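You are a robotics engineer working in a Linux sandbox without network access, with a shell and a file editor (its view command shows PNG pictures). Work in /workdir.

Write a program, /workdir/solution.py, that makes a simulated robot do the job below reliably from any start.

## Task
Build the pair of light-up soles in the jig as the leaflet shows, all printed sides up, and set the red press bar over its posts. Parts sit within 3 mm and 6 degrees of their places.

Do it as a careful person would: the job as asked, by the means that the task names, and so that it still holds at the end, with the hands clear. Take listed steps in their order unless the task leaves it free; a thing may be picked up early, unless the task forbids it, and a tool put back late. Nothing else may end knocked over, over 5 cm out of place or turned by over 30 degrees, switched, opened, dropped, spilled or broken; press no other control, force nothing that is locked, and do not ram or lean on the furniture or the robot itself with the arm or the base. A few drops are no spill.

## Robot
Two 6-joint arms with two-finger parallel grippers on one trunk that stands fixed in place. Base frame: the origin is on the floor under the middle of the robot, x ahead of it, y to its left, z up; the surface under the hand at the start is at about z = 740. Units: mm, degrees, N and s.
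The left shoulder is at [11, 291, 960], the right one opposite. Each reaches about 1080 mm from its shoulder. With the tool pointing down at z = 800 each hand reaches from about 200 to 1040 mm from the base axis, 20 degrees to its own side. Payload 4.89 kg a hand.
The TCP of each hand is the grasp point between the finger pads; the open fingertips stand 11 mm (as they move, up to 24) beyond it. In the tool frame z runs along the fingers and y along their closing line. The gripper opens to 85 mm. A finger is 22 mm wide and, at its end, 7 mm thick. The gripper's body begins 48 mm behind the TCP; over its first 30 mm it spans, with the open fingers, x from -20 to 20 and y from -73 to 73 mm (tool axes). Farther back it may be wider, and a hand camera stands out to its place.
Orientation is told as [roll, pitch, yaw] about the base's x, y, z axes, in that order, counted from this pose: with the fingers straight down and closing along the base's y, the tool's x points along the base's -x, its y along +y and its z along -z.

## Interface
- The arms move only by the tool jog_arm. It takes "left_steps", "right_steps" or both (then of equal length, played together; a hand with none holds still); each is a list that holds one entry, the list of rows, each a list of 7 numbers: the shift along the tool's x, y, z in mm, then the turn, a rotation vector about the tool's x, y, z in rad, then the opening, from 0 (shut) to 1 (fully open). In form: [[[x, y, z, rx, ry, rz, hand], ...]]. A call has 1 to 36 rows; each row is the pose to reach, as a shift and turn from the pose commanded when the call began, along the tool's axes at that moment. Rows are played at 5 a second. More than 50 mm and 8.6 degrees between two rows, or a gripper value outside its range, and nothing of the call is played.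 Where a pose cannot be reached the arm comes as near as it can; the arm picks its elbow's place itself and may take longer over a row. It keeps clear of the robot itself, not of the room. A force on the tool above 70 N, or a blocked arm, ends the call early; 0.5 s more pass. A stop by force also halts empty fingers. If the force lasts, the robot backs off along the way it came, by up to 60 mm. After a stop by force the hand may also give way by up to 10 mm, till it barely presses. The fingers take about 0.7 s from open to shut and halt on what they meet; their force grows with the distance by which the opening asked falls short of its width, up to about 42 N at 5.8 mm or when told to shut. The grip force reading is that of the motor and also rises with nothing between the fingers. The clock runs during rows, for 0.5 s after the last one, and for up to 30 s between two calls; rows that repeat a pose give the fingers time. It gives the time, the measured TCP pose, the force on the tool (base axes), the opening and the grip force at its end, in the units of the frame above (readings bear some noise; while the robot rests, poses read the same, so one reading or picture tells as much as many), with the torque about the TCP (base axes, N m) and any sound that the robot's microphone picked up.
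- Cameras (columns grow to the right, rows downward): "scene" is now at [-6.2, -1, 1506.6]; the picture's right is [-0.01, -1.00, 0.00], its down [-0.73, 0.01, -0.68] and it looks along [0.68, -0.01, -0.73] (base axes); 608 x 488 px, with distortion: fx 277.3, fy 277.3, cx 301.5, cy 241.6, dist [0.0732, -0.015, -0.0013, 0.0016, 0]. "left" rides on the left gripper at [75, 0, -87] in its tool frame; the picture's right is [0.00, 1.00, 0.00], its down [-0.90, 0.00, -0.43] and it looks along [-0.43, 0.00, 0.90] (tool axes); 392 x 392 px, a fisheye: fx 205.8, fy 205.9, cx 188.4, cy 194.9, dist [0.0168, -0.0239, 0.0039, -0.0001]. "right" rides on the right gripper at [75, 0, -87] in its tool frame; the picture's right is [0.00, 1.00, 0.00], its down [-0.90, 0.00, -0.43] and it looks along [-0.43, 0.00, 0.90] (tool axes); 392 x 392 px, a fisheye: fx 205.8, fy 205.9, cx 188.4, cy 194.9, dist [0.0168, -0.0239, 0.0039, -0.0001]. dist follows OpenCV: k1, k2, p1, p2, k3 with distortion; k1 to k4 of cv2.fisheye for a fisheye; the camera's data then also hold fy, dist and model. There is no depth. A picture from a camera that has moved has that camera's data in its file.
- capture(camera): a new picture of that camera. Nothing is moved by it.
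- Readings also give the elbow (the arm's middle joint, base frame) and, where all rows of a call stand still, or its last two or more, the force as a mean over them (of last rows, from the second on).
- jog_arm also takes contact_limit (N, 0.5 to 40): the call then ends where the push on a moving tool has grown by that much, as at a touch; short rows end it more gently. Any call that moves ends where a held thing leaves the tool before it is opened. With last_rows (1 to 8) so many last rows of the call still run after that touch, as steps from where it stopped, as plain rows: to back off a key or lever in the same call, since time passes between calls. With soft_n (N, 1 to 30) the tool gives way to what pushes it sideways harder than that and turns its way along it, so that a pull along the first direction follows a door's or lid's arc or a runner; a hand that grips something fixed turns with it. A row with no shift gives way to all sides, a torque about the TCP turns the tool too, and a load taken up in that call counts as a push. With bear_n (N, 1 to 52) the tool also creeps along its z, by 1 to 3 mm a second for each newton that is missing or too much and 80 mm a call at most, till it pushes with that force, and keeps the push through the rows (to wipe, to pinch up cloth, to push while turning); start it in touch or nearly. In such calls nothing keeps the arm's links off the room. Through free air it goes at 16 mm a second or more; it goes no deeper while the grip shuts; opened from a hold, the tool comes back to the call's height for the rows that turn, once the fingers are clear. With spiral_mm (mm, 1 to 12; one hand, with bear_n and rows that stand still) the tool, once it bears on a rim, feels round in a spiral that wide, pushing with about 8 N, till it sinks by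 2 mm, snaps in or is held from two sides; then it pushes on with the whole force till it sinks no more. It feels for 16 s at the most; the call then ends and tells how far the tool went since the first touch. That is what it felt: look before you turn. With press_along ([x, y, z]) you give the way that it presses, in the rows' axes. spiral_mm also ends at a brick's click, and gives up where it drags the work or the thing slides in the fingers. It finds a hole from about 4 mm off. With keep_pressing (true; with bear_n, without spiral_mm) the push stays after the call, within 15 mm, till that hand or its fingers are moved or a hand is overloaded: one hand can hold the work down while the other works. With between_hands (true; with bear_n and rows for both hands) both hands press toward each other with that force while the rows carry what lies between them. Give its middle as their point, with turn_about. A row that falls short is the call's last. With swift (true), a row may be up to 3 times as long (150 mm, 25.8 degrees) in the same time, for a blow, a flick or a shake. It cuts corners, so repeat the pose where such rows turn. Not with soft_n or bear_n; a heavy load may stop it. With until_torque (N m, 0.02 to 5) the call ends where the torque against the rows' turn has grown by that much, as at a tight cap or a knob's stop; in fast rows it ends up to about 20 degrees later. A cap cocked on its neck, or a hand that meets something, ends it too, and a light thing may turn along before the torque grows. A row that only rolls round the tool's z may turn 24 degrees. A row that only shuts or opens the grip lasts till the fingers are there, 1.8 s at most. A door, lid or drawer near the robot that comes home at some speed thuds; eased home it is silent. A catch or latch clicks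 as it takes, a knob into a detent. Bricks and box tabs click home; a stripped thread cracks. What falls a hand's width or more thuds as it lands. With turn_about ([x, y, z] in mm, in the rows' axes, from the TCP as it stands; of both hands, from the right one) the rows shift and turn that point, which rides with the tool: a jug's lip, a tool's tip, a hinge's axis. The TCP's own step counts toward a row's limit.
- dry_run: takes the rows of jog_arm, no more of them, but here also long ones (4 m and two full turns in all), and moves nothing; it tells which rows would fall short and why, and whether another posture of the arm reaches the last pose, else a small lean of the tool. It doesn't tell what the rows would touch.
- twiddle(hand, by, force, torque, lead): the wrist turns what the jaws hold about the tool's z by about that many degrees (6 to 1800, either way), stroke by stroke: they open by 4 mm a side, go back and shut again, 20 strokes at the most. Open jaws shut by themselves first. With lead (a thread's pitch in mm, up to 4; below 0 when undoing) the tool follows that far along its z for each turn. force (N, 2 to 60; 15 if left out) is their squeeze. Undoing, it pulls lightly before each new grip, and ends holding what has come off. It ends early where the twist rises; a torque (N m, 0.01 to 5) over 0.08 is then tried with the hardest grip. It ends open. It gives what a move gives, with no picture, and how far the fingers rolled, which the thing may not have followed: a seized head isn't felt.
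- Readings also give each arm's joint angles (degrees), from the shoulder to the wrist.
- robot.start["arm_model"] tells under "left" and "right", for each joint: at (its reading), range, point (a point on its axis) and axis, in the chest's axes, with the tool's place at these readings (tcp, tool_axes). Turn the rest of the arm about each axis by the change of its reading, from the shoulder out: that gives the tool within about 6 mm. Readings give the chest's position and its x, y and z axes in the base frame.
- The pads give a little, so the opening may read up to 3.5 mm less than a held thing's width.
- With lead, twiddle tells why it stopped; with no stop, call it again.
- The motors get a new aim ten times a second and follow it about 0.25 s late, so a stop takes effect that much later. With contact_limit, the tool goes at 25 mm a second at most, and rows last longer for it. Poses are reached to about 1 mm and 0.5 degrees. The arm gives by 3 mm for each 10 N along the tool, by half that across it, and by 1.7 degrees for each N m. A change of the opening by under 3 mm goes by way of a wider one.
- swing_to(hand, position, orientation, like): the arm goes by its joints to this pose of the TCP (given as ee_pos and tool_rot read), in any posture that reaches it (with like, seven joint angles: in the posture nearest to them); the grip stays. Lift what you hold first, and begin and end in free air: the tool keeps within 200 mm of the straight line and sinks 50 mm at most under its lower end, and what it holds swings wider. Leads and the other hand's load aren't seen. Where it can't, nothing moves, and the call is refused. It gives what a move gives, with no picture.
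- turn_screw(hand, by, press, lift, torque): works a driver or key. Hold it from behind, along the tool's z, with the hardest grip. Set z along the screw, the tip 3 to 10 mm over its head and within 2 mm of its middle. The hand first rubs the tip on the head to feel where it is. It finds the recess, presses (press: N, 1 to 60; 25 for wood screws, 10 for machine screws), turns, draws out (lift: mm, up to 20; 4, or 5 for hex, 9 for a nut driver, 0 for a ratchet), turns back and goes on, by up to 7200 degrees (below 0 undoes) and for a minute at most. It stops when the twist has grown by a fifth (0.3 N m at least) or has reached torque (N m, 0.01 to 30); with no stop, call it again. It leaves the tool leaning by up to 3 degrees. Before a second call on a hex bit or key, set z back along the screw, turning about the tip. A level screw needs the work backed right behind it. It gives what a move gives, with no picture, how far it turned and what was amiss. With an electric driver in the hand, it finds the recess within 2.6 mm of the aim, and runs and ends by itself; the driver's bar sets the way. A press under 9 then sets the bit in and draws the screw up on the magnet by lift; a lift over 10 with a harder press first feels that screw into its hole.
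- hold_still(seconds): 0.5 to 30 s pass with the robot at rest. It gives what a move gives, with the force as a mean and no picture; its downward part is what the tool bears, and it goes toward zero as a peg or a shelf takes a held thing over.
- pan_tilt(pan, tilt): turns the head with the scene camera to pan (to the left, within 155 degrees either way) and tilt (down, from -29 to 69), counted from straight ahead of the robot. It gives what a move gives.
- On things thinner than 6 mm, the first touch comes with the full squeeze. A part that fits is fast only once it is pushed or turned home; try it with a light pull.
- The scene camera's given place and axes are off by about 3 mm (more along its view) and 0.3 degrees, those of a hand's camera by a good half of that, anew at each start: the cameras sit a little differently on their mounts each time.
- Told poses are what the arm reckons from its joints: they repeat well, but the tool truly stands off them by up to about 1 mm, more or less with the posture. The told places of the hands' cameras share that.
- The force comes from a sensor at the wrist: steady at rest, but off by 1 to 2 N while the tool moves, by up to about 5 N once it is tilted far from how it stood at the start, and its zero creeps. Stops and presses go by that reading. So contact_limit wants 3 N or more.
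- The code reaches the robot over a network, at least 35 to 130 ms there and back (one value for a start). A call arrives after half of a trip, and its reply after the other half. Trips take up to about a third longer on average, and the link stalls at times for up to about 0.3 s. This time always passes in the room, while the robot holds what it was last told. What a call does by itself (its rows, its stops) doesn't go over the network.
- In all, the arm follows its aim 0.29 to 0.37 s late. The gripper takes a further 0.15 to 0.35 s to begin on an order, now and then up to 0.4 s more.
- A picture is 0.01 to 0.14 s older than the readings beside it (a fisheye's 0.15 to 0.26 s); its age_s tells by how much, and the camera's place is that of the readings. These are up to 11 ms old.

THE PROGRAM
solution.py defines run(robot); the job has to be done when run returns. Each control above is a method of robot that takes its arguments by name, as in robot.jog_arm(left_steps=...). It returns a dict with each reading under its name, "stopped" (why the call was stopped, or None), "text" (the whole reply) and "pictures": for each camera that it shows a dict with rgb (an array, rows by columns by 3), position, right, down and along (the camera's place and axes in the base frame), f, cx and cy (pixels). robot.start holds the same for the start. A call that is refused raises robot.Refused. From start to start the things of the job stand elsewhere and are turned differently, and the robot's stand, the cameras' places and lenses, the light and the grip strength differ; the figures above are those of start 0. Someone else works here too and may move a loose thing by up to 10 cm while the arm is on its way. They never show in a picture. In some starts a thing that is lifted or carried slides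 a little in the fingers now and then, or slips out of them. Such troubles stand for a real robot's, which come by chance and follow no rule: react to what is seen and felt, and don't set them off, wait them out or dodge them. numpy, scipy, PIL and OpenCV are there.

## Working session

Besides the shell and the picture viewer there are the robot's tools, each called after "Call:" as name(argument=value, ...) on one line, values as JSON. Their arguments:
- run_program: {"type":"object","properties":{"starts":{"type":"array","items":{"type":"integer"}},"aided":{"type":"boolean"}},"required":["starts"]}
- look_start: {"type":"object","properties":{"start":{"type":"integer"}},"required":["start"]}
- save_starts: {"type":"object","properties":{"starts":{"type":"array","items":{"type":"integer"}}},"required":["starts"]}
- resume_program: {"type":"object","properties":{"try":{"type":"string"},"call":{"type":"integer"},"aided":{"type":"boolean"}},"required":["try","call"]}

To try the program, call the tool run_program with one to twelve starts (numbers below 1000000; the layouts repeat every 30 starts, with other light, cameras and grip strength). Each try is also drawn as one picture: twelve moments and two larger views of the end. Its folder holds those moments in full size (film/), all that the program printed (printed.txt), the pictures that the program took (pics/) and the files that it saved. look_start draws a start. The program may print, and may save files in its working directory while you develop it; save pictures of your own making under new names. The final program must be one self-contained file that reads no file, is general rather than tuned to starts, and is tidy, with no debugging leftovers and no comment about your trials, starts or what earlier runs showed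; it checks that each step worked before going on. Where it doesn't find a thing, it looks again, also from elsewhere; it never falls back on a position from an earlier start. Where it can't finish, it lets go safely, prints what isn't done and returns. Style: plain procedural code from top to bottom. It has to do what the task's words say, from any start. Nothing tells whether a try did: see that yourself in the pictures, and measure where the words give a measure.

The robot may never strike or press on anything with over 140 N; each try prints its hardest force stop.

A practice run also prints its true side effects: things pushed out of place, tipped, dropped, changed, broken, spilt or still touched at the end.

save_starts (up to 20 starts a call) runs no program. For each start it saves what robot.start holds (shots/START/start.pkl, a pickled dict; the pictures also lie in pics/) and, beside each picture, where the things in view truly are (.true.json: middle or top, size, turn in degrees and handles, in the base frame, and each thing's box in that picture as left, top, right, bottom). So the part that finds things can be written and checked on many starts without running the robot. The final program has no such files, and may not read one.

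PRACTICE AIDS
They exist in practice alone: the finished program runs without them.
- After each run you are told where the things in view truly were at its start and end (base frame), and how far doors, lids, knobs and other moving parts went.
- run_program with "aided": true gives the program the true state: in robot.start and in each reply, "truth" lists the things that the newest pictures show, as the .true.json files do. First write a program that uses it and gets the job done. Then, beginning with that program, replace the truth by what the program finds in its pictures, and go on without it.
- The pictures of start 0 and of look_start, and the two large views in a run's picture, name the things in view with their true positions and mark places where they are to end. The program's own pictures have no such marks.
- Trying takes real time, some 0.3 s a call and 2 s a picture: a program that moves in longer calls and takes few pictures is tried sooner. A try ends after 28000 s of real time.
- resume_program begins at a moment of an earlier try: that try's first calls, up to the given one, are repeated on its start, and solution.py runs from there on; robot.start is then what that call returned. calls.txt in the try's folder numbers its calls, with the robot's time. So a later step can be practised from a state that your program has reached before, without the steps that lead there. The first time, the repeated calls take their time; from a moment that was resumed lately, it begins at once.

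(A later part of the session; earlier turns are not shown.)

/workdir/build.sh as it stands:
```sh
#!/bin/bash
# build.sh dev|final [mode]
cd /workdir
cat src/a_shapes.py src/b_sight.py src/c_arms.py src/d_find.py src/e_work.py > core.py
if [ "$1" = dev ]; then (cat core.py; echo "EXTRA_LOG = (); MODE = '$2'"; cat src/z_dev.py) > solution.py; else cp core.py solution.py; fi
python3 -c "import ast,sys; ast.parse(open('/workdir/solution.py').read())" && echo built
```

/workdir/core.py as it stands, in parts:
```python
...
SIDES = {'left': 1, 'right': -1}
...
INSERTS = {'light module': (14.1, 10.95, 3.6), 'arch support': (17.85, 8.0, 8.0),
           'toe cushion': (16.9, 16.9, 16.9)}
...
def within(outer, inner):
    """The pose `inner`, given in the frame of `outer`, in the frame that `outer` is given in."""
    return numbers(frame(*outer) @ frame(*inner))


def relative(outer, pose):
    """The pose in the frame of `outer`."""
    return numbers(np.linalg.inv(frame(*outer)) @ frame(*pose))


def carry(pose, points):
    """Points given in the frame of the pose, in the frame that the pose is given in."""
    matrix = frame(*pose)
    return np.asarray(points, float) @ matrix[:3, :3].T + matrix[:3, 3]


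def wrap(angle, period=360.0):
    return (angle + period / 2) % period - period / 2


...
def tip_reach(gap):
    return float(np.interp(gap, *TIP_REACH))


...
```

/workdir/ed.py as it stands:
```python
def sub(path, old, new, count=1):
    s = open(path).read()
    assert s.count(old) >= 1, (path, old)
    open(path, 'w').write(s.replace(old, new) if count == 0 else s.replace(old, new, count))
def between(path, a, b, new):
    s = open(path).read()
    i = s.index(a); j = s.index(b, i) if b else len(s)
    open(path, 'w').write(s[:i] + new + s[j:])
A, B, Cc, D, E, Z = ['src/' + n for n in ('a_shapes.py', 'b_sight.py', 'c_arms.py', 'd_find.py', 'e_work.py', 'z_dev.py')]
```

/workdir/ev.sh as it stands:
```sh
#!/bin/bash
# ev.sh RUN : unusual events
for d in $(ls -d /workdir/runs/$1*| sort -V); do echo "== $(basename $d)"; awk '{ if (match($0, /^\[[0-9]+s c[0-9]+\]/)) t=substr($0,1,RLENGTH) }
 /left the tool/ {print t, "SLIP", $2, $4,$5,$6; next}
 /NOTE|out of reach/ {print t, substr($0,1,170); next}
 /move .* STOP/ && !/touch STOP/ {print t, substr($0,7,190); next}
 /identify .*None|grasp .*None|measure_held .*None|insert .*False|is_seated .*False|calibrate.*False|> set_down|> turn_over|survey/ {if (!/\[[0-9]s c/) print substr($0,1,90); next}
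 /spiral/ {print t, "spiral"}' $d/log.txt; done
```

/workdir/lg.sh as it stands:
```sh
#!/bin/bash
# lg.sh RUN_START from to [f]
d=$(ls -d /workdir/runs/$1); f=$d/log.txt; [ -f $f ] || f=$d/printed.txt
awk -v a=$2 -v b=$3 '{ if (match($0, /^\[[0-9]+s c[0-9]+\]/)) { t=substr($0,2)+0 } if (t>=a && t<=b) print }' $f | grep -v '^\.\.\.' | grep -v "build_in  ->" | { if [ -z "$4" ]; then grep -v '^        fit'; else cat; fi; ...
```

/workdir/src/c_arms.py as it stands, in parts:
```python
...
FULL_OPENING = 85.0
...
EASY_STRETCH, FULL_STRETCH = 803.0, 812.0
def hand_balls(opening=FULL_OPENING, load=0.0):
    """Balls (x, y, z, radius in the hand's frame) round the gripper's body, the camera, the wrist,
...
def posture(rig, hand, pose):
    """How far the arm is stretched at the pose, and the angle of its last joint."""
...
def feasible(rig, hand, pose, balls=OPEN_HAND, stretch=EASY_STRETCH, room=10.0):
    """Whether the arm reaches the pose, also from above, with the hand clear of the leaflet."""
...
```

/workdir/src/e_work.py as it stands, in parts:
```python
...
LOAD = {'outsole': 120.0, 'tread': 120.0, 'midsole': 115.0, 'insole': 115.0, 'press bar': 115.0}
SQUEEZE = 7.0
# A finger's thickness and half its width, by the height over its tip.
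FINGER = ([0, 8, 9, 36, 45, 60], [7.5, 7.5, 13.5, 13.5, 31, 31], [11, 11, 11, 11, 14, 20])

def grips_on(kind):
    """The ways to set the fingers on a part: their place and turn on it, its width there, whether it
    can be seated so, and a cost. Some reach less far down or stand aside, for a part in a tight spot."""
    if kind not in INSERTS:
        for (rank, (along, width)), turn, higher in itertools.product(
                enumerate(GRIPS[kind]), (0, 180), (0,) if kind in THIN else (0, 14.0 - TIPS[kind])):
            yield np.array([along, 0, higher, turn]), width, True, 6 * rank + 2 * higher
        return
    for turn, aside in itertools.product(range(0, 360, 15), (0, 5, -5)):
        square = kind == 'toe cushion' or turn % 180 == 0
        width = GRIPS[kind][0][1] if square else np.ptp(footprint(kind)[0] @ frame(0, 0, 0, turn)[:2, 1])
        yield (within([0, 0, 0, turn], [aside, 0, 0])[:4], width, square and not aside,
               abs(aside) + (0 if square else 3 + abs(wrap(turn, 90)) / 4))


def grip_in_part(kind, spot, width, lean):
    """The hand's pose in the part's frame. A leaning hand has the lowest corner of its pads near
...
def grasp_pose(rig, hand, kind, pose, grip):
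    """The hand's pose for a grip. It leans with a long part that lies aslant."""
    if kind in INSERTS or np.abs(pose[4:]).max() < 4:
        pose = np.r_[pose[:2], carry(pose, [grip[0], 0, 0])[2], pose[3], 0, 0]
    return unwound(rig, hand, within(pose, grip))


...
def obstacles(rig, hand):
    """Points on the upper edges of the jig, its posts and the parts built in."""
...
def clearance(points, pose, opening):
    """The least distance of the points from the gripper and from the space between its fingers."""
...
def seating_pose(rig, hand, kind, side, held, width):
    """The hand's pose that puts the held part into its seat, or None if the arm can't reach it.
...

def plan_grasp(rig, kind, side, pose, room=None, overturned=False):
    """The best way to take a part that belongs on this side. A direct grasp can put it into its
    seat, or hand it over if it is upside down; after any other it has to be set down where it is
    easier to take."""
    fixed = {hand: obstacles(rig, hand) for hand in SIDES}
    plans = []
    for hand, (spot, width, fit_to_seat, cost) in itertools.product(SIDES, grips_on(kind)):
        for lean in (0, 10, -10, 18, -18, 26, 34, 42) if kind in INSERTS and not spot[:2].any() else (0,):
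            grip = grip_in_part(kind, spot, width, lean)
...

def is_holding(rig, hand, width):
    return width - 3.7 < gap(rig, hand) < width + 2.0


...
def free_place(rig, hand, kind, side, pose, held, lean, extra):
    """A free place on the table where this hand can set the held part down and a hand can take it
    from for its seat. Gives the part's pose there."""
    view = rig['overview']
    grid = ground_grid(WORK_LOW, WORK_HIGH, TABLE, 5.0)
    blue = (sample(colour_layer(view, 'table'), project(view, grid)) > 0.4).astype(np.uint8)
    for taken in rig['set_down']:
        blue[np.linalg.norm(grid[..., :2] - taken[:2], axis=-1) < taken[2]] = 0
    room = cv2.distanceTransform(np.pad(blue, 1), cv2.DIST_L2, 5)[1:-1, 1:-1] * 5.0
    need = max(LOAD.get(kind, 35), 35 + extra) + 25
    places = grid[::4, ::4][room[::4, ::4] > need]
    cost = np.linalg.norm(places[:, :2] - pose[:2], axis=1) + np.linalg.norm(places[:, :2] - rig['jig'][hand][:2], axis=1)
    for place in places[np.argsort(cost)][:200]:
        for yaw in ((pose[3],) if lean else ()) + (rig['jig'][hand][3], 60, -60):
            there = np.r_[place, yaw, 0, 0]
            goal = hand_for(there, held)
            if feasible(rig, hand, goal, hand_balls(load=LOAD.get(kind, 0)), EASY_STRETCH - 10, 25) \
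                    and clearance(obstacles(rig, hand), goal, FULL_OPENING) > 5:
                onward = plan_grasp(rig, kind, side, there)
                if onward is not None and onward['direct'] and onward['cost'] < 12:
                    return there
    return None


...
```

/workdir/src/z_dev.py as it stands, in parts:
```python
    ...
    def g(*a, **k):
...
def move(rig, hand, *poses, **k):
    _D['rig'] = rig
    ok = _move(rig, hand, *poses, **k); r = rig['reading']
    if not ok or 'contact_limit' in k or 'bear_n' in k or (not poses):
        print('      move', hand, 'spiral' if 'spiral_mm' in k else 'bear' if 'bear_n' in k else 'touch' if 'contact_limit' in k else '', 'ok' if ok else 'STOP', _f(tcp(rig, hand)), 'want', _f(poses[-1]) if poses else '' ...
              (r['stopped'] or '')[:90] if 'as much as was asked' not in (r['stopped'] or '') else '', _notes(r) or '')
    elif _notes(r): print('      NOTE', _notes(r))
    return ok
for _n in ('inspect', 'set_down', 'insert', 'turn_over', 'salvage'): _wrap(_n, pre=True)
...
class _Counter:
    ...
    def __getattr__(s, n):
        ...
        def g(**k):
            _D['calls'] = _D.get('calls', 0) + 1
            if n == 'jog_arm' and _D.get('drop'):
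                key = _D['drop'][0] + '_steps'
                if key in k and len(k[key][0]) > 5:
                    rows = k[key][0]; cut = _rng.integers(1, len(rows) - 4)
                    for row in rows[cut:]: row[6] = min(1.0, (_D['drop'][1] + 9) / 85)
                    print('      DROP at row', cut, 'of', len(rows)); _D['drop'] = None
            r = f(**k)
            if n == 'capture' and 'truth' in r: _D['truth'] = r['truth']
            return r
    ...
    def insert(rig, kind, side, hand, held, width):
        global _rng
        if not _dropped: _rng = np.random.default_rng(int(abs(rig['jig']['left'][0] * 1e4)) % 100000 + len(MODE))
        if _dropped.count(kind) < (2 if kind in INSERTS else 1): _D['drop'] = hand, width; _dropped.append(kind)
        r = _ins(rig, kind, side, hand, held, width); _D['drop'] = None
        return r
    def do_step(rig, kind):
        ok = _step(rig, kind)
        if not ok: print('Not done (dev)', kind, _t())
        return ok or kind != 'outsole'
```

Call:
run_program(starts=[15,18,22,23,24,25,26,27,28,29], aided=true)

```text
start 15: the program ran to its end; ended at 723 s after 376 calls; force stops 0; side effects: none; picture: runs/014_start15/film.png
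truly, at the start (base frame, mm): left outsole middle [695.0, -86.0, 749.0], turned -103.0 degrees; light module middle [823.0, 397.0, 746.0], turned -94.0 degrees; arch support middle [867.0, -109.0, 746.0], turned 146.0 degrees; toe cushion middle [972.0, -253.0, 746.0], turned -25.0 degrees; left midsole middle [692.0, 432.0, 759.0], turned -66.0 degrees; left insole middle [725.0, -308.0, 758.0], turned -61.0 degrees; right outsole middle [661.0, 284.0, 749.0], turned -84.0 degrees; light module middle [788.0, 241.0, 746.0], turned 91.0 degrees; arch support middle [897.0, 57.0, 746.0], turned -5.0 degrees; toe cushion middle [988.0, -376.0, 746.0], turned 64.0 degrees; right midsole middle [678.0, -228.0, 759.0], turned -58.0 degrees; right insole middle [652.0, 516.0, 758.0], turned -63.0 degrees; press bar middle [715.0, -468.0, 752.0], turned -23.0 degrees; wooden rest middle [699.0, -269.0, 748.0], turned -59.0 degrees
truly, at the end (base frame, mm): left outsole middle [766.0, 152.0, 757.0], turned -90.0 degrees; left insole middle [765.0, 152.0, 766.0], turned -90.0 degrees; right outsole middle [766.0, 47.0, 757.0], turned -90.0 degrees; right insole middle [765.0, 47.0, 766.0], turned -90.0 degrees; press bar middle [720.0, 99.0, 780.0], turned 90.0 degrees; wooden rest middle [669.0, 473.0, 748.0], turned -65.0 degrees
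END [723s c376] 13 done; views 76 cpu 136

start 18: the program ran to its end; ended at 577 s after 326 calls; force stops 0; side effects: none; picture: runs/014_start18/film.png
truly, at the start (base frame, mm): left outsole middle [552.0, -110.0, 749.0], turned -89.0 degrees; light module middle [764.0, 205.0, 746.0], turned -104.0 degrees; arch support middle [748.0, -69.0, 746.0], turned -177.0 degrees; toe cushion middle [745.0, -158.0, 746.0], turned 21.0 degrees; left midsole middle [608.0, 274.0, 759.0], turned -88.0 degrees; left insole middle [566.0, -297.0, 758.0], turned -92.0 degrees; right outsole middle [757.0, 68.0, 749.0], turned -173.0 degrees; light module middle [750.0, 266.0, 746.0], turned -81.0 degrees; arch support middle [619.0, -450.0, 746.0], turned -129.0 degrees; toe cushion middle [869.0, -217.0, 746.0], turned 136.0 degrees; right midsole middle [567.0, -204.0, 759.0], turned -89.0 degrees; right insole middle [602.0, 367.0, 758.0], turned -85.0 degrees; press bar middle [710.0, -381.0, 752.0], turned -3.0 degrees; wooden rest middle [602.0, 320.0, 748.0], turned -86.0 degrees; wooden rest middle [563.0, -251.0, 748.0], turned -91.0 degrees; leaflet middle [925.0, 46.0, 873.0], turned -89.0 degrees
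truly, at the end (base frame, mm): left outsole middle [616.0, 153.0, 757.0], turned -90.0 degrees; left insole middle [616.0, 153.0, 766.0], turned -91.0 degrees; right outsole middle [616.0, 47.0, 757.0], turned -90.0 degrees; right insole middle [616.0, 48.0, 766.0], turned -90.0 degrees; press bar middle [570.0, 100.0, 780.0], turned 90.0 degrees; wooden rest middle [602.0, 320.0, 748.0], turned -86.0 degrees; wooden rest middle [563.0, -251.0, 748.0], turned -91.0 degrees
END [577s c326] 13 done; views 70 cpu 24

start 22: the program ran to its end; ended at 596 s after 335 calls; force stops 0; side effects: none; picture: runs/014_start22/film.png
truly, at the start (base frame, mm): left outsole middle [421.0, -28.0, 749.0], turned -64.0 degrees; light module middle [729.0, 194.0, 746.0], turned -157.0 degrees; arch support middle [752.0, -147.0, 746.0], turned 37.0 degrees; toe cushion middle [745.0, 84.0, 746.0], turned 165.0 degrees; left midsole middle [698.0, 383.0, 759.0], turned -66.0 degrees; left insole middle [570.0, -354.0, 758.0], turned -88.0 degrees; right outsole middle [572.0, 244.0, 749.0], turned -97.0 degrees; light module middle [774.0, 264.0, 746.0], turned 112.0 degrees; arch support middle [680.0, -155.0, 746.0], turned -46.0 degrees; toe cushion middle [790.0, -332.0, 746.0], turned 76.0 degrees; right midsole middle [564.0, -262.0, 759.0], turned -85.0 degrees; right insole middle [658.0, 467.0, 758.0], turned -63.0 degrees; press bar middle [478.0, -484.0, 752.0], turned 28.0 degrees; wooden rest middle [564.0, -308.0, 748.0], turned -87.0 degrees; wooden rest middle [675.0, 424.0, 748.0], turned -64.0 degrees; leaflet middle [958.0, 55.0, 873.0], turned -92.0 degrees
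truly, at the end (base frame, mm): left outsole middle [616.0, 103.0, 757.0], turned -90.0 degrees; left midsole middle [615.0, 102.0, 760.0], turned -90.0 degrees; left insole middle [616.0, 103.0, 766.0], turned -90.0 degrees; right outsole middle [616.0, -3.0, 757.0], turned -90.0 degrees; right insole middle [615.0, -3.0, 766.0], turned -90.0 degrees; press bar middle [570.0, 50.0, 780.0], turned 90.0 degrees; wooden rest middle [675.0, 424.0, 748.0], turned -64.0 degrees; wooden rest middle [564.0, -308.0, 748.0], turned -87.0 degrees
END [596s c335] 13 done; views 70 cpu 25

start 23: the program ran to its end; ended at 579 s after 316 calls; force stops 0; side effects: none; picture: runs/014_start23/film.png
truly, at the start (base frame, mm): left outsole middle [560.0, 19.0, 749.0], turned 93.0 degrees; light module middle [744.0, 152.0, 746.0], turned 4.0 degrees; arch support middle [784.0, 79.0, 746.0], turned -77.0 degrees; toe cushion middle [745.0, 12.0, 746.0], turned 84.0 degrees; left midsole middle [491.0, 501.0, 759.0], turned -89.0 degrees; left insole middle [551.0, -195.0, 758.0], turned -91.0 degrees; right outsole middle [549.0, 364.0, 749.0], turned -85.0 degrees; light module middle [723.0, 379.0, 746.0], turned -157.0 degrees; arch support middle [719.0, -185.0, 746.0], turned -67.0 degrees; toe cushion middle [726.0, -87.0, 746.0], turned 57.0 degrees; right midsole middle [550.0, -103.0, 759.0], turned -88.0 degrees; right insole middle [488.0, 594.0, 758.0], turned -86.0 degrees; press bar middle [753.0, -319.0, 752.0], turned -168.0 degrees; wooden rest middle [547.0, -149.0, 748.0], turned -89.0 degrees; leaflet middle [959.0, 235.0, 873.0], turned -92.0 degrees; wooden rest middle [486.0, 547.0, 748.0], turned -88.0 degrees
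truly, at the end (base frame, mm): left outsole middle [615.0, 252.0, 757.0], turned -90.0 degrees; left insole middle [615.0, 252.0, 766.0], turned -90.0 degrees; right outsole middle [616.0, 147.0, 757.0], turned -90.0 degrees; right insole middle [615.0, 147.0, 766.0], turned -90.0 degrees; press bar middle [571.0, 199.0, 780.0], turned -90.0 degrees; wooden rest middle [487.0, 547.0, 748.0], turned -88.0 degrees; green last middle [620.0, -870.0, 773.0], turned -102.0 degrees
END [579s c316] 13 done; views 68 cpu 26

start 24: the program ran to its end; ended at 636 s after 352 calls; force stops 0; side effects: none; picture: runs/014_start24/film.png
truly, at the start (base frame, mm): left outsole middle [649.0, 5.0, 749.0], turned -91.0 degrees; light module middle [888.0, 402.0, 746.0], turned 80.0 degrees; arch support middle [861.0, -18.0, 746.0], turned 62.0 degrees; toe cushion middle [889.0, 38.0, 746.0], turned -147.0 degrees; left midsole middle [658.0, 510.0, 759.0], turned -109.0 degrees; left insole middle [694.0, -202.0, 758.0], turned -91.0 degrees; right outsole middle [761.0, 374.0, 749.0], turned 100.0 degrees; light module middle [889.0, 544.0, 746.0], turned 80.0 degrees; arch support middle [1000.0, -54.0, 746.0], turned 22.0 degrees; toe cushion middle [898.0, 214.0, 746.0], turned 3.0 degrees; right midsole middle [694.0, -109.0, 759.0], turned -88.0 degrees; right insole middle [686.0, 598.0, 758.0], turned -106.0 degrees; press bar middle [846.0, -328.0, 752.0], turned 157.0 degrees; wooden rest middle [691.0, -156.0, 748.0], turned -90.0 degrees; wooden rest middle [669.0, 555.0, 748.0], turned -107.0 degrees
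truly, at the end (base frame, mm): left outsole middle [715.0, 252.0, 757.0], turned -90.0 degrees; left insole middle [715.0, 253.0, 766.0], turned -90.0 degrees; right outsole middle [716.0, 147.0, 757.0], turned -90.0 degrees; right insole middle [715.0, 147.0, 766.0], turned -90.0 degrees; press bar middle [671.0, 200.0, 780.0], turned -90.0 degrees; wooden rest middle [669.0, 555.0, 748.0], turned -107.0 degrees
END [636s c352] 13 done; views 76 cpu 30

start 25: the program ran to its end; ended at 726 s after 384 calls; force stops 0; side effects: none; picture: runs/014_start25/film.png
truly, at the start (base frame, mm): left outsole middle [602.0, -55.0, 749.0], turned -104.0 degrees; light module middle [887.0, 82.0, 746.0], turned 118.0 degrees; arch support middle [792.0, -132.0, 746.0], turned -26.0 degrees; toe cushion middle [922.0, -456.0, 746.0], turned 142.0 degrees; left midsole middle [771.0, 407.0, 759.0], turned -95.0 degrees; left insole middle [755.0, -302.0, 758.0], turned -92.0 degrees; right outsole middle [802.0, 282.0, 749.0], turned -73.0 degrees; light module middle [652.0, 450.0, 746.0], turned -97.0 degrees; arch support middle [1005.0, -174.0, 746.0], turned -172.0 degrees; toe cushion middle [971.0, -305.0, 746.0], turned 171.0 degrees; right midsole middle [755.0, -209.0, 759.0], turned -89.0 degrees; right insole middle [777.0, 500.0, 758.0], turned -92.0 degrees; press bar middle [802.0, -373.0, 752.0], turned 1.0 degrees; wooden rest middle [752.0, -255.0, 748.0], turned -90.0 degrees
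truly, at the end (base frame, mm): left outsole middle [766.0, 153.0, 757.0], turned -90.0 degrees; left insole middle [765.0, 153.0, 766.0], turned -90.0 degrees; right outsole middle [766.0, 47.0, 757.0], turned -90.0 degrees; right insole middle [766.0, 48.0, 766.0], turned -90.0 degrees; press bar middle [720.0, 100.0, 780.0], turned 90.0 degrees; wooden rest middle [771.0, 453.0, 748.0], turned -93.0 degrees
END [726s c384] 13 done; views 77 cpu 27

start 26: the program ran to its end; ended at 623 s after 350 calls; force stops 0; side effects: none; picture: runs/014_start26/film.png
truly, at the start (base frame, mm): left outsole middle [471.0, 63.0, 749.0], turned -101.0 degrees; light module middle [826.0, 64.0, 746.0], turned -58.0 degrees; arch support middle [822.0, -26.0, 746.0], turned -34.0 degrees; toe cushion middle [637.0, -63.0, 746.0], turned -150.0 degrees; left midsole middle [762.0, 473.0, 759.0], turned -87.0 degrees; left insole middle [647.0, -257.0, 758.0], turned -95.0 degrees; right outsole middle [568.0, 346.0, 749.0], turned -118.0 degrees; light module middle [728.0, 325.0, 746.0], turned 116.0 degrees; arch support middle [961.0, -176.0, 746.0], turned -67.0 degrees; toe cushion middle [567.0, -414.0, 746.0], turned 24.0 degrees; right midsole middle [653.0, -164.0, 759.0], turned -92.0 degrees; right insole middle [755.0, 566.0, 758.0], turned -84.0 degrees; press bar middle [690.0, -342.0, 752.0], turned -2.0 degrees; wooden rest middle [647.0, -210.0, 748.0], turned -93.0 degrees
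truly, at the end (base frame, mm): left outsole middle [666.0, 203.0, 757.0], turned -90.0 degrees; left insole middle [665.0, 202.0, 766.0], turned -91.0 degrees; right outsole middle [666.0, 97.0, 757.0], turned -90.0 degrees; right insole middle [666.0, 97.0, 766.0], turned -90.0 degrees; press bar middle [620.0, 149.0, 780.0], turned 90.0 degrees; wooden rest middle [756.0, 519.0, 748.0], turned -86.0 degrees
END [623s c350] 13 done; views 74 cpu 31

start 27: the program ran to its end; ended at 605 s after 344 calls; force stops 0; side effects: none; picture: runs/014_start27/film.png
truly, at the start (base frame, mm): left outsole middle [618.0, -129.0, 749.0], turned -87.0 degrees; light module middle [602.0, 600.0, 746.0], turned -161.0 degrees; arch support middle [696.0, -51.0, 746.0], turned -59.0 degrees; toe cushion middle [974.0, -229.0, 746.0], turned -163.0 degrees; left midsole middle [615.0, 395.0, 759.0], turned -93.0 degrees; left insole middle [603.0, -343.0, 758.0], turned -101.0 degrees; right outsole middle [837.0, 511.0, 749.0], turned -33.0 degrees; light module middle [529.0, 279.0, 746.0], turned -174.0 degrees; arch support middle [789.0, -87.0, 746.0], turned 155.0 degrees; toe cushion middle [802.0, -209.0, 746.0], turned 47.0 degrees; right midsole middle [618.0, -251.0, 759.0], turned -98.0 degrees; right insole middle [617.0, 488.0, 758.0], turned -90.0 degrees; press bar middle [597.0, -456.0, 752.0], turned 16.0 degrees; wooden rest middle [607.0, -297.0, 748.0], turned -99.0 degrees; wooden rest middle [613.0, 442.0, 748.0], turned -91.0 degrees
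truly, at the end (base frame, mm): left outsole middle [616.0, 153.0, 757.0], turned -90.0 degrees; left insole middle [615.0, 153.0, 766.0], turned -91.0 degrees; right outsole middle [616.0, 47.0, 757.0], turned -90.0 degrees; right insole middle [615.0, 47.0, 766.0], turned -90.0 degrees; press bar middle [571.0, 100.0, 780.0], turned 90.0 degrees; wooden rest middle [613.0, 442.0, 748.0], turned -91.0 degrees; wooden rest middle [607.0, -297.0, 748.0], turned -99.0 degrees
END [605s c344] 13 done; views 72 cpu 22

start 28: the program ran to its end; ended at 597 s after 349 calls; force stops 0; side effects: none; picture: runs/014_start28/film.png
truly, at the start (base frame, mm): left outsole middle [610.0, 48.0, 749.0], turned -90.0 degrees; light module middle [816.0, 633.0, 746.0], turned 39.0 degrees; arch support middle [791.0, 48.0, 746.0], turned -63.0 degrees; toe cushion middle [826.0, 175.0, 746.0], turned -52.0 degrees; left midsole middle [601.0, 579.0, 759.0], turned -111.0 degrees; left insole middle [655.0, -141.0, 758.0], turned -90.0 degrees; right outsole middle [655.0, 425.0, 749.0], turned -79.0 degrees; light module middle [786.0, 337.0, 746.0], turned 107.0 degrees; arch support middle [774.0, -17.0, 746.0], turned 123.0 degrees; toe cushion middle [883.0, -75.0, 746.0], turned 62.0 degrees; right midsole middle [652.0, -48.0, 759.0], turned -87.0 degrees; right insole middle [631.0, 667.0, 758.0], turned -108.0 degrees; press bar middle [742.0, -287.0, 752.0], turned -156.0 degrees; wooden rest middle [651.0, -94.0, 748.0], turned -88.0 degrees; leaflet middle [976.0, 194.0, 873.0], turned -90.0 degrees; wooden rest middle [613.0, 624.0, 748.0], turned -109.0 degrees
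truly, at the end (base frame, mm): left outsole middle [666.0, 302.0, 757.0], turned -90.0 degrees; left insole middle [665.0, 302.0, 766.0], turned -90.0 degrees; right outsole middle [666.0, 197.0, 757.0], turned -90.0 degrees; right insole middle [665.0, 198.0, 766.0], turned -90.0 degrees; press bar middle [621.0, 249.0, 780.0], turned -90.0 degrees; wooden rest middle [613.0, 624.0, 748.0], turned -109.0 degrees; green last middle [670.0, -821.0, 773.0], turned -102.0 degrees
END [596s c349] 13 done; views 79 cpu 26

start 29: the program ran to its end; ended at 606 s after 348 calls; force stops 0; side effects: none; picture: runs/014_start29/film.png
truly, at the start (base frame, mm): left outsole middle [629.0, -41.0, 749.0], turned -89.0 degrees; light module middle [778.0, 321.0, 746.0], turned -32.0 degrees; arch support middle [877.0, 106.0, 746.0], turned -131.0 degrees; toe cushion middle [845.0, -79.0, 746.0], turned -112.0 degrees; left midsole middle [616.0, 494.0, 759.0], turned -77.0 degrees; left insole middle [575.0, -273.0, 758.0], turned -128.0 degrees; right outsole middle [520.0, 296.0, 749.0], turned 105.0 degrees; light module middle [870.0, 330.0, 746.0], turned -129.0 degrees; arch support middle [889.0, 159.0, 746.0], turned 120.0 degrees; toe cushion middle [831.0, -228.0, 746.0], turned 35.0 degrees; right midsole middle [630.0, -198.0, 759.0], turned -125.0 degrees; right insole middle [593.0, 584.0, 758.0], turned -74.0 degrees; press bar middle [796.0, -404.0, 752.0], turned 170.0 degrees; wooden rest middle [600.0, -233.0, 748.0], turned -126.0 degrees; wooden rest middle [602.0, 538.0, 748.0], turned -75.0 degrees
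truly, at the end (base frame, mm): left outsole middle [715.0, 202.0, 757.0], turned -90.0 degrees; left insole middle [715.0, 202.0, 766.0], turned -90.0 degrees; right outsole middle [716.0, 97.0, 757.0], turned -90.0 degrees; right insole middle [715.0, 98.0, 766.0], turned -90.0 degrees; press bar middle [671.0, 150.0, 780.0], turned -90.0 degrees; wooden rest middle [602.0, 538.0, 748.0], turned -75.0 degrees
END [606s c348] 13 done; views 74 cpu 24
```

```bash
cd /workdir && ./ev.sh 014 | cut -c1-105 | paste -sd'|' | sed 's/|== /\n== /g; s/  */ /g' | cut -c1-900; grep -A1 "> set_down" runs/014_start15/log.txt | cut -c1-110 | head -12
```

```text
== 014_start15|[167s c97] > set_down [ left light module right (788.23 241.63 741.04 1.17 -0.02 0) (4.97 |[267s c153] > set_down [ left arch support right (896.3 56.93 740.17 84.76 -0.01 0.02) (-9|[329s c188] > set_down [ right toe cushion left (987.87 -377.2 740.73 -0.05 -0.12 0.04) (-|[424s c222] > set_down [ right toe cushion left (971.86 -254.14 740.7 -0.04 -0.08 0) (-8.7|[657s c340] SLIP right (736 153.5 789.2
== 014_start18|[315s c176] > set_down [ right toe cushion right (869.53 -216.95 741.66 -0.11 -0.12 0.04) |[431s c242] SLIP right (555 47.2 790
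== 014_start22|[162s c97] > set_down [ left light module right (728.46 193.04 740.69 113.01 0.01 -0) (-0.|[266s c155] spiral
== 014_start23
== 014_start24|[68s c35] grasp [] -> None |[256s c144] > set_down [ right arch support left (1001.6 -54.43 739.77 111.71 -0.03 -0.03)|[322s c179] > set_down [ left toe cushion left (888.13 37.43 740.57 -0.03 -0.05 -0.02) (-9
== 014_start25|[153s c81] > set_down [ right light module left (887.07 82.53 740.52 27.53 -0.08 0.02) (-8|[298s c158] > set_down [ right arch support right (1005.44 -173.19 739.96 97.33 0.02 -0.02|[324s c172] > set_down [ right arch support right (930.66 -179.21 739.33 98.05 0.01 -0.03)|[436s c229] > set_down [ right toe cushion left (971.57 -304.47 740.82 -0.04 -0.08 0.02) (|[662s c349] SLIP left (705 47.7 792.9
== 014_start26|[214s c120] SLIP right (655 202.7 807.3|[217s c121] insert -> False |[226s c127] is_seated [right arch support left] -> False |[290s c161] > set_down [ right arch support right (961.08 -175.64 739.54 22.35 -0.01 -0.13
== 014_start27|[252s c139] > set_down [ left arch support right (694.99 -50.49 739.95 30.5 -0 0) (0.04 -0|[350s c194] > set_down [ right toe cushion right (973.28 -229.72 741.16 -0.06 -0.14 0.04) 
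== 014_start28|[66s c35] grasp [] -> None |[138s c83] SLIP left (696.9 441.5 845.4|[140s c84] insert -> False |[147s c89] is_seated [left light module left] -> False |[186s c113] identify [light module] -> None |[189s c115] survey [] -> |[207s c125] move left spiral STOP (609.9 197 785.2 0.5 -0.4 1.1) want F [1.2, 1.6, 0.7] T [-0.01, 0.04, 
== 014_start29|[124s c70] is_seated [left outsole right] -> False |[239s c140] SLIP left (705.9 202.8 807.3|[242s c141] insert -> False |[338s c197] > set_down [ right toe cushion left (844.84 -79.01 740.93 -0.06 -0.01 0.01) (0|[374s c215] move left spiral STOP (755.2 201.1 782.9 0.2 0.3 0.6) want F [0.6, 1.3, 1.8] T [0.0, -0.02, 
[167s c97] > set_down [ left light module right (788.23 241.63 741.04 1.17 -0.02 0) (4.97 -0.05 -30.66 90.05 0
      move left touch STOP (849.8 305 771.3 -89.9 0.1 -0.2) want (850.06 304.91 750 -90.04 0.1 0) F [-0.2, 0.2
--
[267s c153] > set_down [ left arch support right (896.3 56.93 740.17 84.76 -0.01 0.02) (-9.25 0.36 -25.48 90.0
      move left touch STOP (615 79.8 767.8 -5.2 -10 0.1) want (614.58 79.22 750 -5.26 -10.11 0) F [-0.2, -0.2,
--
[329s c188] > set_down [ right toe cushion left (987.87 -377.2 740.73 -0.05 -0.12 0.04) (-9.39 0.07 -25.13 -0.
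      move right touch STOP (595 -160.2 767.9 0.1 -9.9 0) want (594.97 -160.06 750 0.11 -9.8 0) F [1.5, 0.9, 1
--
[424s c222] > set_down [ right toe cushion left (971.86 -254.14 740.7 -0.04 -0.08 0) (-8.75 -0.04 -26.13 -0.04
      move right touch STOP (573.9 -19.7 768.6 0 -9.9 -0.1) want (574.13 -19.96 750 0 -9.91 0) F [1.0, 1.8, 0.
```

```bash
cd /workdir && python3 stats.py 014 2>&1 | tail -30 | cut -c1-260
```

```text
014_start15 [704s c366]  press bar slid [-0.3  1.  -6.4 -0.   0.1  0.1]
014_start23 [423s c230]  midsole slid [-0.3  2.2  0.1  1.6  0.  -0. ]
014_start26 [254s c141]  arch support slid [ 1.   0.3 -1.4  0.3 -6.8 -1.6]
014_start27 [144s c79]   light module slid [-2.5  0.9 -0.2 -0.3 -0.  -0.2]
014_start27 [218s c120]  arch support slid [ 2.3 -0.3 -1.5 -0.  -6.3  0.2]
014_start27 [543s c308]  insole slid [ 3.   1.8 -1.9  1.1  1.9  0.3]
014_start28 [443s c260]  midsole slid [-0.8 -1.7 -3.5 -1.5  6.  -0.3]
outsole 21 wiggles 1 
  min [-0.5 -0.7 -0.4 -0.5 -1.8 -0.6] max [0.9 0.4 2.1 0.3 0.1 0.4] med [ 0.1  0.   0.1  0.  -0.1 -0.1] q [0.62, 0.67, 0.69]
light module 21 wiggles 11 
  min [-0.6 -0.5 -0.7 -0.8 -0.4 -0.4] max [1.  0.5 0.2 1.2 1.  1.1] med [-0.1  0.  -0.1  0.4  0.3  0.1] q [0.67, 0.71, 0.72]
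arch support 21 wiggles 8 
  min [-1.4 -0.4 -1.2 -0.4 -4.8 -2.4] max [1.  0.9 0.3 0.6 0.6 2.5] med [ 0.2  0.2 -0.4  0.1 -1.5 -0.4] q [0.8, 0.82, 0.82]
toe cushion 20 wiggles 15 
  min [ 0.3 -0.8 -1.4 -0.  -3.6 -3.6] max [1.4 0.6 0.1 0.  0.6 0.8] med [ 0.9 -0.  -0.5  0.  -0.8 -0.3] q [0.77, 0.79, 0.79]
press bar 10 wiggles 1 
  min [-0.3 -0.8 -0.6 -0.2 -0.2 -1.1] max [0.7 0.2 0.1 0.1 0.8 0.2] med [ 0.3 -0.3 -0.2 -0.   0.4  0. ] q [0.54, 0.69, 0.7]
outsole entered [3.7 5.  5.4] of [5. 5. 5.]
light module entered [3.2 4.9 5.8] of [5. 5. 5.]
arch support entered [4.1 4.9 6. ] of [5. 5. 5.]
toe cushion entered [3.6 4.2 5. ] of [5. 5. 5.]
midsole entered [2.4 3.  3.7] of [2.6 3.3 4.2]
insole entered [0.5 0.8 1.3] of [0.5 0.9 1.7]
press bar entered [19.  20.8 21. ] of [20.5 20.5 20.5]
pressed [-0.4 -0.1  0.3] grey [np.float64(0.87), np.float64(1.0), np.float64(1.0), np.float64(1.0)]
```

```bash
cd /workdir && W=200 ./lg.sh 014_start15 640 660 | grep -B4 -A3 "left the" | cut -c1-190; echo; W=200 ./lg.sh 014_start28 138 215 | grep -v "move.* ok\|inspect  ->" | cut -c1-150 | head -32
```

```text
      move right bear ok (736.5 153.5 787.8 0.2 -0.1 0) want  F [-1.0, 0.8, 4.2] gap 51.1  
      entered 0.5 of 0.5 goal [736.3  153.29 785.31   0.2   -0.03   0.  ] off [ 0.2   0.21 -0.  ]
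[657s c340]   insert  -> True 
      move right  ok (736.5 153.6 787 0.3 -0.2 -0.2) want  F [0.0, 1.3, 2.7] gap 54.8  
      move right  STOP (736 153.5 789.2 0.2 -0.1 -0.1) want (736.5 153.5 802.8 0.2 -0.1 0) F [-0.3, 1.3, 0.8] gap 58.8 : the held thing left the tool; the commanded pose is now the 
      grey 1.0 [-0.07 -0.73 -0.85 -0.05 -0.28  0.49] 0.93
      move left touch STOP (825.2 152.5 792.6 -0.3 -0.1 -0.1) want (825.03 152.38 789.7 -0.11 0 0) F [0.2, -0.5, 0.9] gap 2.4  
      pressed 60 -0.1

[138s c83]   grasp [] -> (-0.04 -0.01 -30.55 -179.78 -0.17 -0) 
[138s c83] > insert [ light module left left (-0.04 -0.01 -30.55 -179.78 -0.17 -0) 22.00] {}
      move left  STOP (696.9 441.5 845.4 -21.9 -0.4 0.2) want (610.55 301.46 807.69 -0.5 -0.17 0) F [-0.3, -0.3, 0.0] gap 14.8 : the held thing left t
[140s c84]   insert  -> False 
      offset [-1.99  0.29  0.07 -0.01 -0.81  0.52] 0.18
[147s c89]   is_seated [left light module left] -> False 
        truth [('light mod', [796.0, 599.0, 746.0], 135.0, 0), ('light mod', [786.0, 337.0, 746.0], 197.0, 0)]
[147s c89] > inspect [ light module (664.33 249.29 740.13 -0.08 0 0)] {}
[150s c91]   identify [light module] -> [left (785.55 336.18 740.07 195.53 0.09 -0.07)] 
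        truth [('light mod', [796.0, 599.0, 746.0], 135.0, 0), ('light mod', [786.0, 337.0, 746.0], 197.0, 0)]
[153s c93]   identify [light module] -> [left (785.58 336.05 740.91 16.58 0.01 0)] 
        truth [('light mod', [796.0, 599.0, 746.0], 135.0, 0), ('light mod', [786.0, 337.0, 746.0], 197.0, 0)]
[163s c99]   grasp [] -> (-0.42 0.02 -30.65 -0.07 0.12 0.23) 
[163s c99] > insert [ light module left left (-0.42 0.02 -30.65 -0.07 0.12 0.23) 22.00] {}
[166s c101]   measure_held [left light module left] -> (-0.08 -0.35 -30.49 -0 0.14 0.1) 
      entered 4.7 of 5.0 goal [610.75 301.94 782.62  -0.33  -0.14   0.  ] off [-0.35  0.26  0.13]
[175s c104]   insert  -> True 
      offset [-0.32 -0.18 -0.06  0.5  -0.02  0.22] 0.8
[184s c111]   is_seated [left light module left] -> True 
        truth [('light mod', [796.0, 599.0, 746.0], 135.0, 0), ('light mod', [611.0, 302.0, 758.0], 180.0, 0)]
[184s c111] > inspect [ light module (784.59 335.59 740 15 0 0)] {}
[186s c113]   identify [light module] -> None 
        truth [('light mod', [796.0, 599.0, 746.0], 135.0, 0), ('light mod', [611.0, 302.0, 758.0], 180.0, 0)]
[186s c113]   find_blotch [light module] -> None 
[189s c115]   survey [] ->  
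        truth []
[189s c115] > inspect [ light module (787.59 590.59 740 135 0 0)] {}
[193s c117]   identify [light module] -> [left (794.91 598.16 740.71 134.91 -0 -0)] 
        truth [('light mod', [796.0, 599.0, 746.0], 135.0, 0), ('light mod', [611.0, 302.0, 758.0], 180.0, 0)]
[204s c123]   grasp [] -> (-0.09 0.01 -30.66 -179.87 0.14 0.31) 
[204s c123] > insert [ light module right left (-0.09 0.01 -30.66 -179.87 0.14 0.31) 22.00] {}
[207s c125]   measure_held [left light module right] -> (-1.25 -0.28 -31.24 -180 -0.13 -0.04) 
```

```bash
cd /workdir && python3 - <<'EOF'
from ed import *
between(E, "def plan_grasp(", "def is_holding(", '''def plan_grasp(rig, kind, side, pose, room=None, overturned=False, limit=np.inf):
    """The best way to take a part that belongs on this side, at a cost under the limit, or None. A
    direct grasp can put it into its seat, or hand it over if it is upside down; after any other it
    has to be set down where it is easier to take."""
    fixed = {hand: obstacles(rig, hand) for hand in SIDES}
    best = None
    for (spot, width, seatable, cost), hand in itertools.product(sorted(grips_on(kind), key=lambda g: g[3]), SIDES):
        if cost >= limit:
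            break
        for lean in (0, 10, -10, 18, -18, 26, 34, 42) if kind in INSERTS and not spot[:2].any() else (0,):
            grip = grip_in_part(kind, spot, width, lean)
            goal = grasp_pose(rig, hand, kind, pose, grip)
            if feasible(rig, hand, goal, hand_balls(width + 9), FULL_STRETCH - 3 if lean else EASY_STRETCH):
                break
        else:
            continue
        direct = seatable and not lean and (overturned or seating_pose(
            rig, hand, kind, side, relative(grip, np.zeros(6)), width) is not None)
        length, wrist = posture(rig, hand, goal)
        cost += DETOUR * (seatable and not direct) + abs(lean) / 4 + abs(wrist) / 60
        cost += length / 100 + max(0, length - 770) / 10
        cost += 25 * sum(np.linalg.norm(failed[:2] - goal[:2]) < 12 and abs(wrap(failed[3] - goal[3], 180)) < 20
                         for failed in rig['failed_grasps'])
        for play, risk in ((4.5, 0), (2.5, 6)):
            opening = width + 2 * play
            space = clearance(fixed[hand], goal, opening) if cost + risk < limit else 0.0
            if space < 1.0:
                continue
            if room is not None:
                tips = [(x, s * y, -tip_reach(width)) for x in (-11, -4, 4, 11) for s in (1, -1)
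                        for y in (opening / 2, opening / 2 + 7)]
                space = min(space, room(carry(goal, tips)).min())
            risk += 2 * np.clip(5 - space, 0, 5) + 20 * np.clip(1 - space, 0, 4)
            if cost + risk < limit:
                limit = cost + risk
                best = dict(hand=hand, grip=grip, width=width, opening=opening, direct=direct, cost=limit)
    return best


''')
sub(E, '''        yield (within([0, 0, 0, turn], [aside, 0, 0])[:4], width, square and not aside,
               abs(aside) + (0 if square else 3 + abs(wrap(turn, 90)) / 4))
''', '''        seatable = square and not aside
        cost = DETOUR * (not seatable) + abs(aside) + (0 if square else 3 + abs(wrap(turn, 90)) / 4)
        yield within([0, 0, 0, turn], [aside, 0, 0])[:4], width, seatable, cost
''')
sub(E, "SQUEEZE = 7.0\n", "SQUEEZE = 7.0\nDETOUR = 30.0  # the cost of a grasp after which the part has to be set down and taken anew\n")
sub(E, '''                    and clearance(obstacles(rig, hand), goal, FULL_OPENING) > 5:
                onward = plan_grasp(rig, kind, side, there)
                if onward is not None and onward['direct'] and onward['cost'] < 12:
                    return there
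''', '''                    and clearance(obstacles(rig, hand), goal, FULL_OPENING) > 5 \\
                    and plan_grasp(rig, kind, side, there, limit=11.0) is not None:
                return there
''')
sub(Z, "cut = _rng.integers(1, len(rows) - 4)", "cut = _rng.integers(1, len(rows) - 2)")
sub(Z, "        return ok or kind != 'outsole'", "        return ok")
sub(Z, "(2 if kind in INSERTS else 1)", "1")
EOF
./build.sh dev drop
```

```text
built
```

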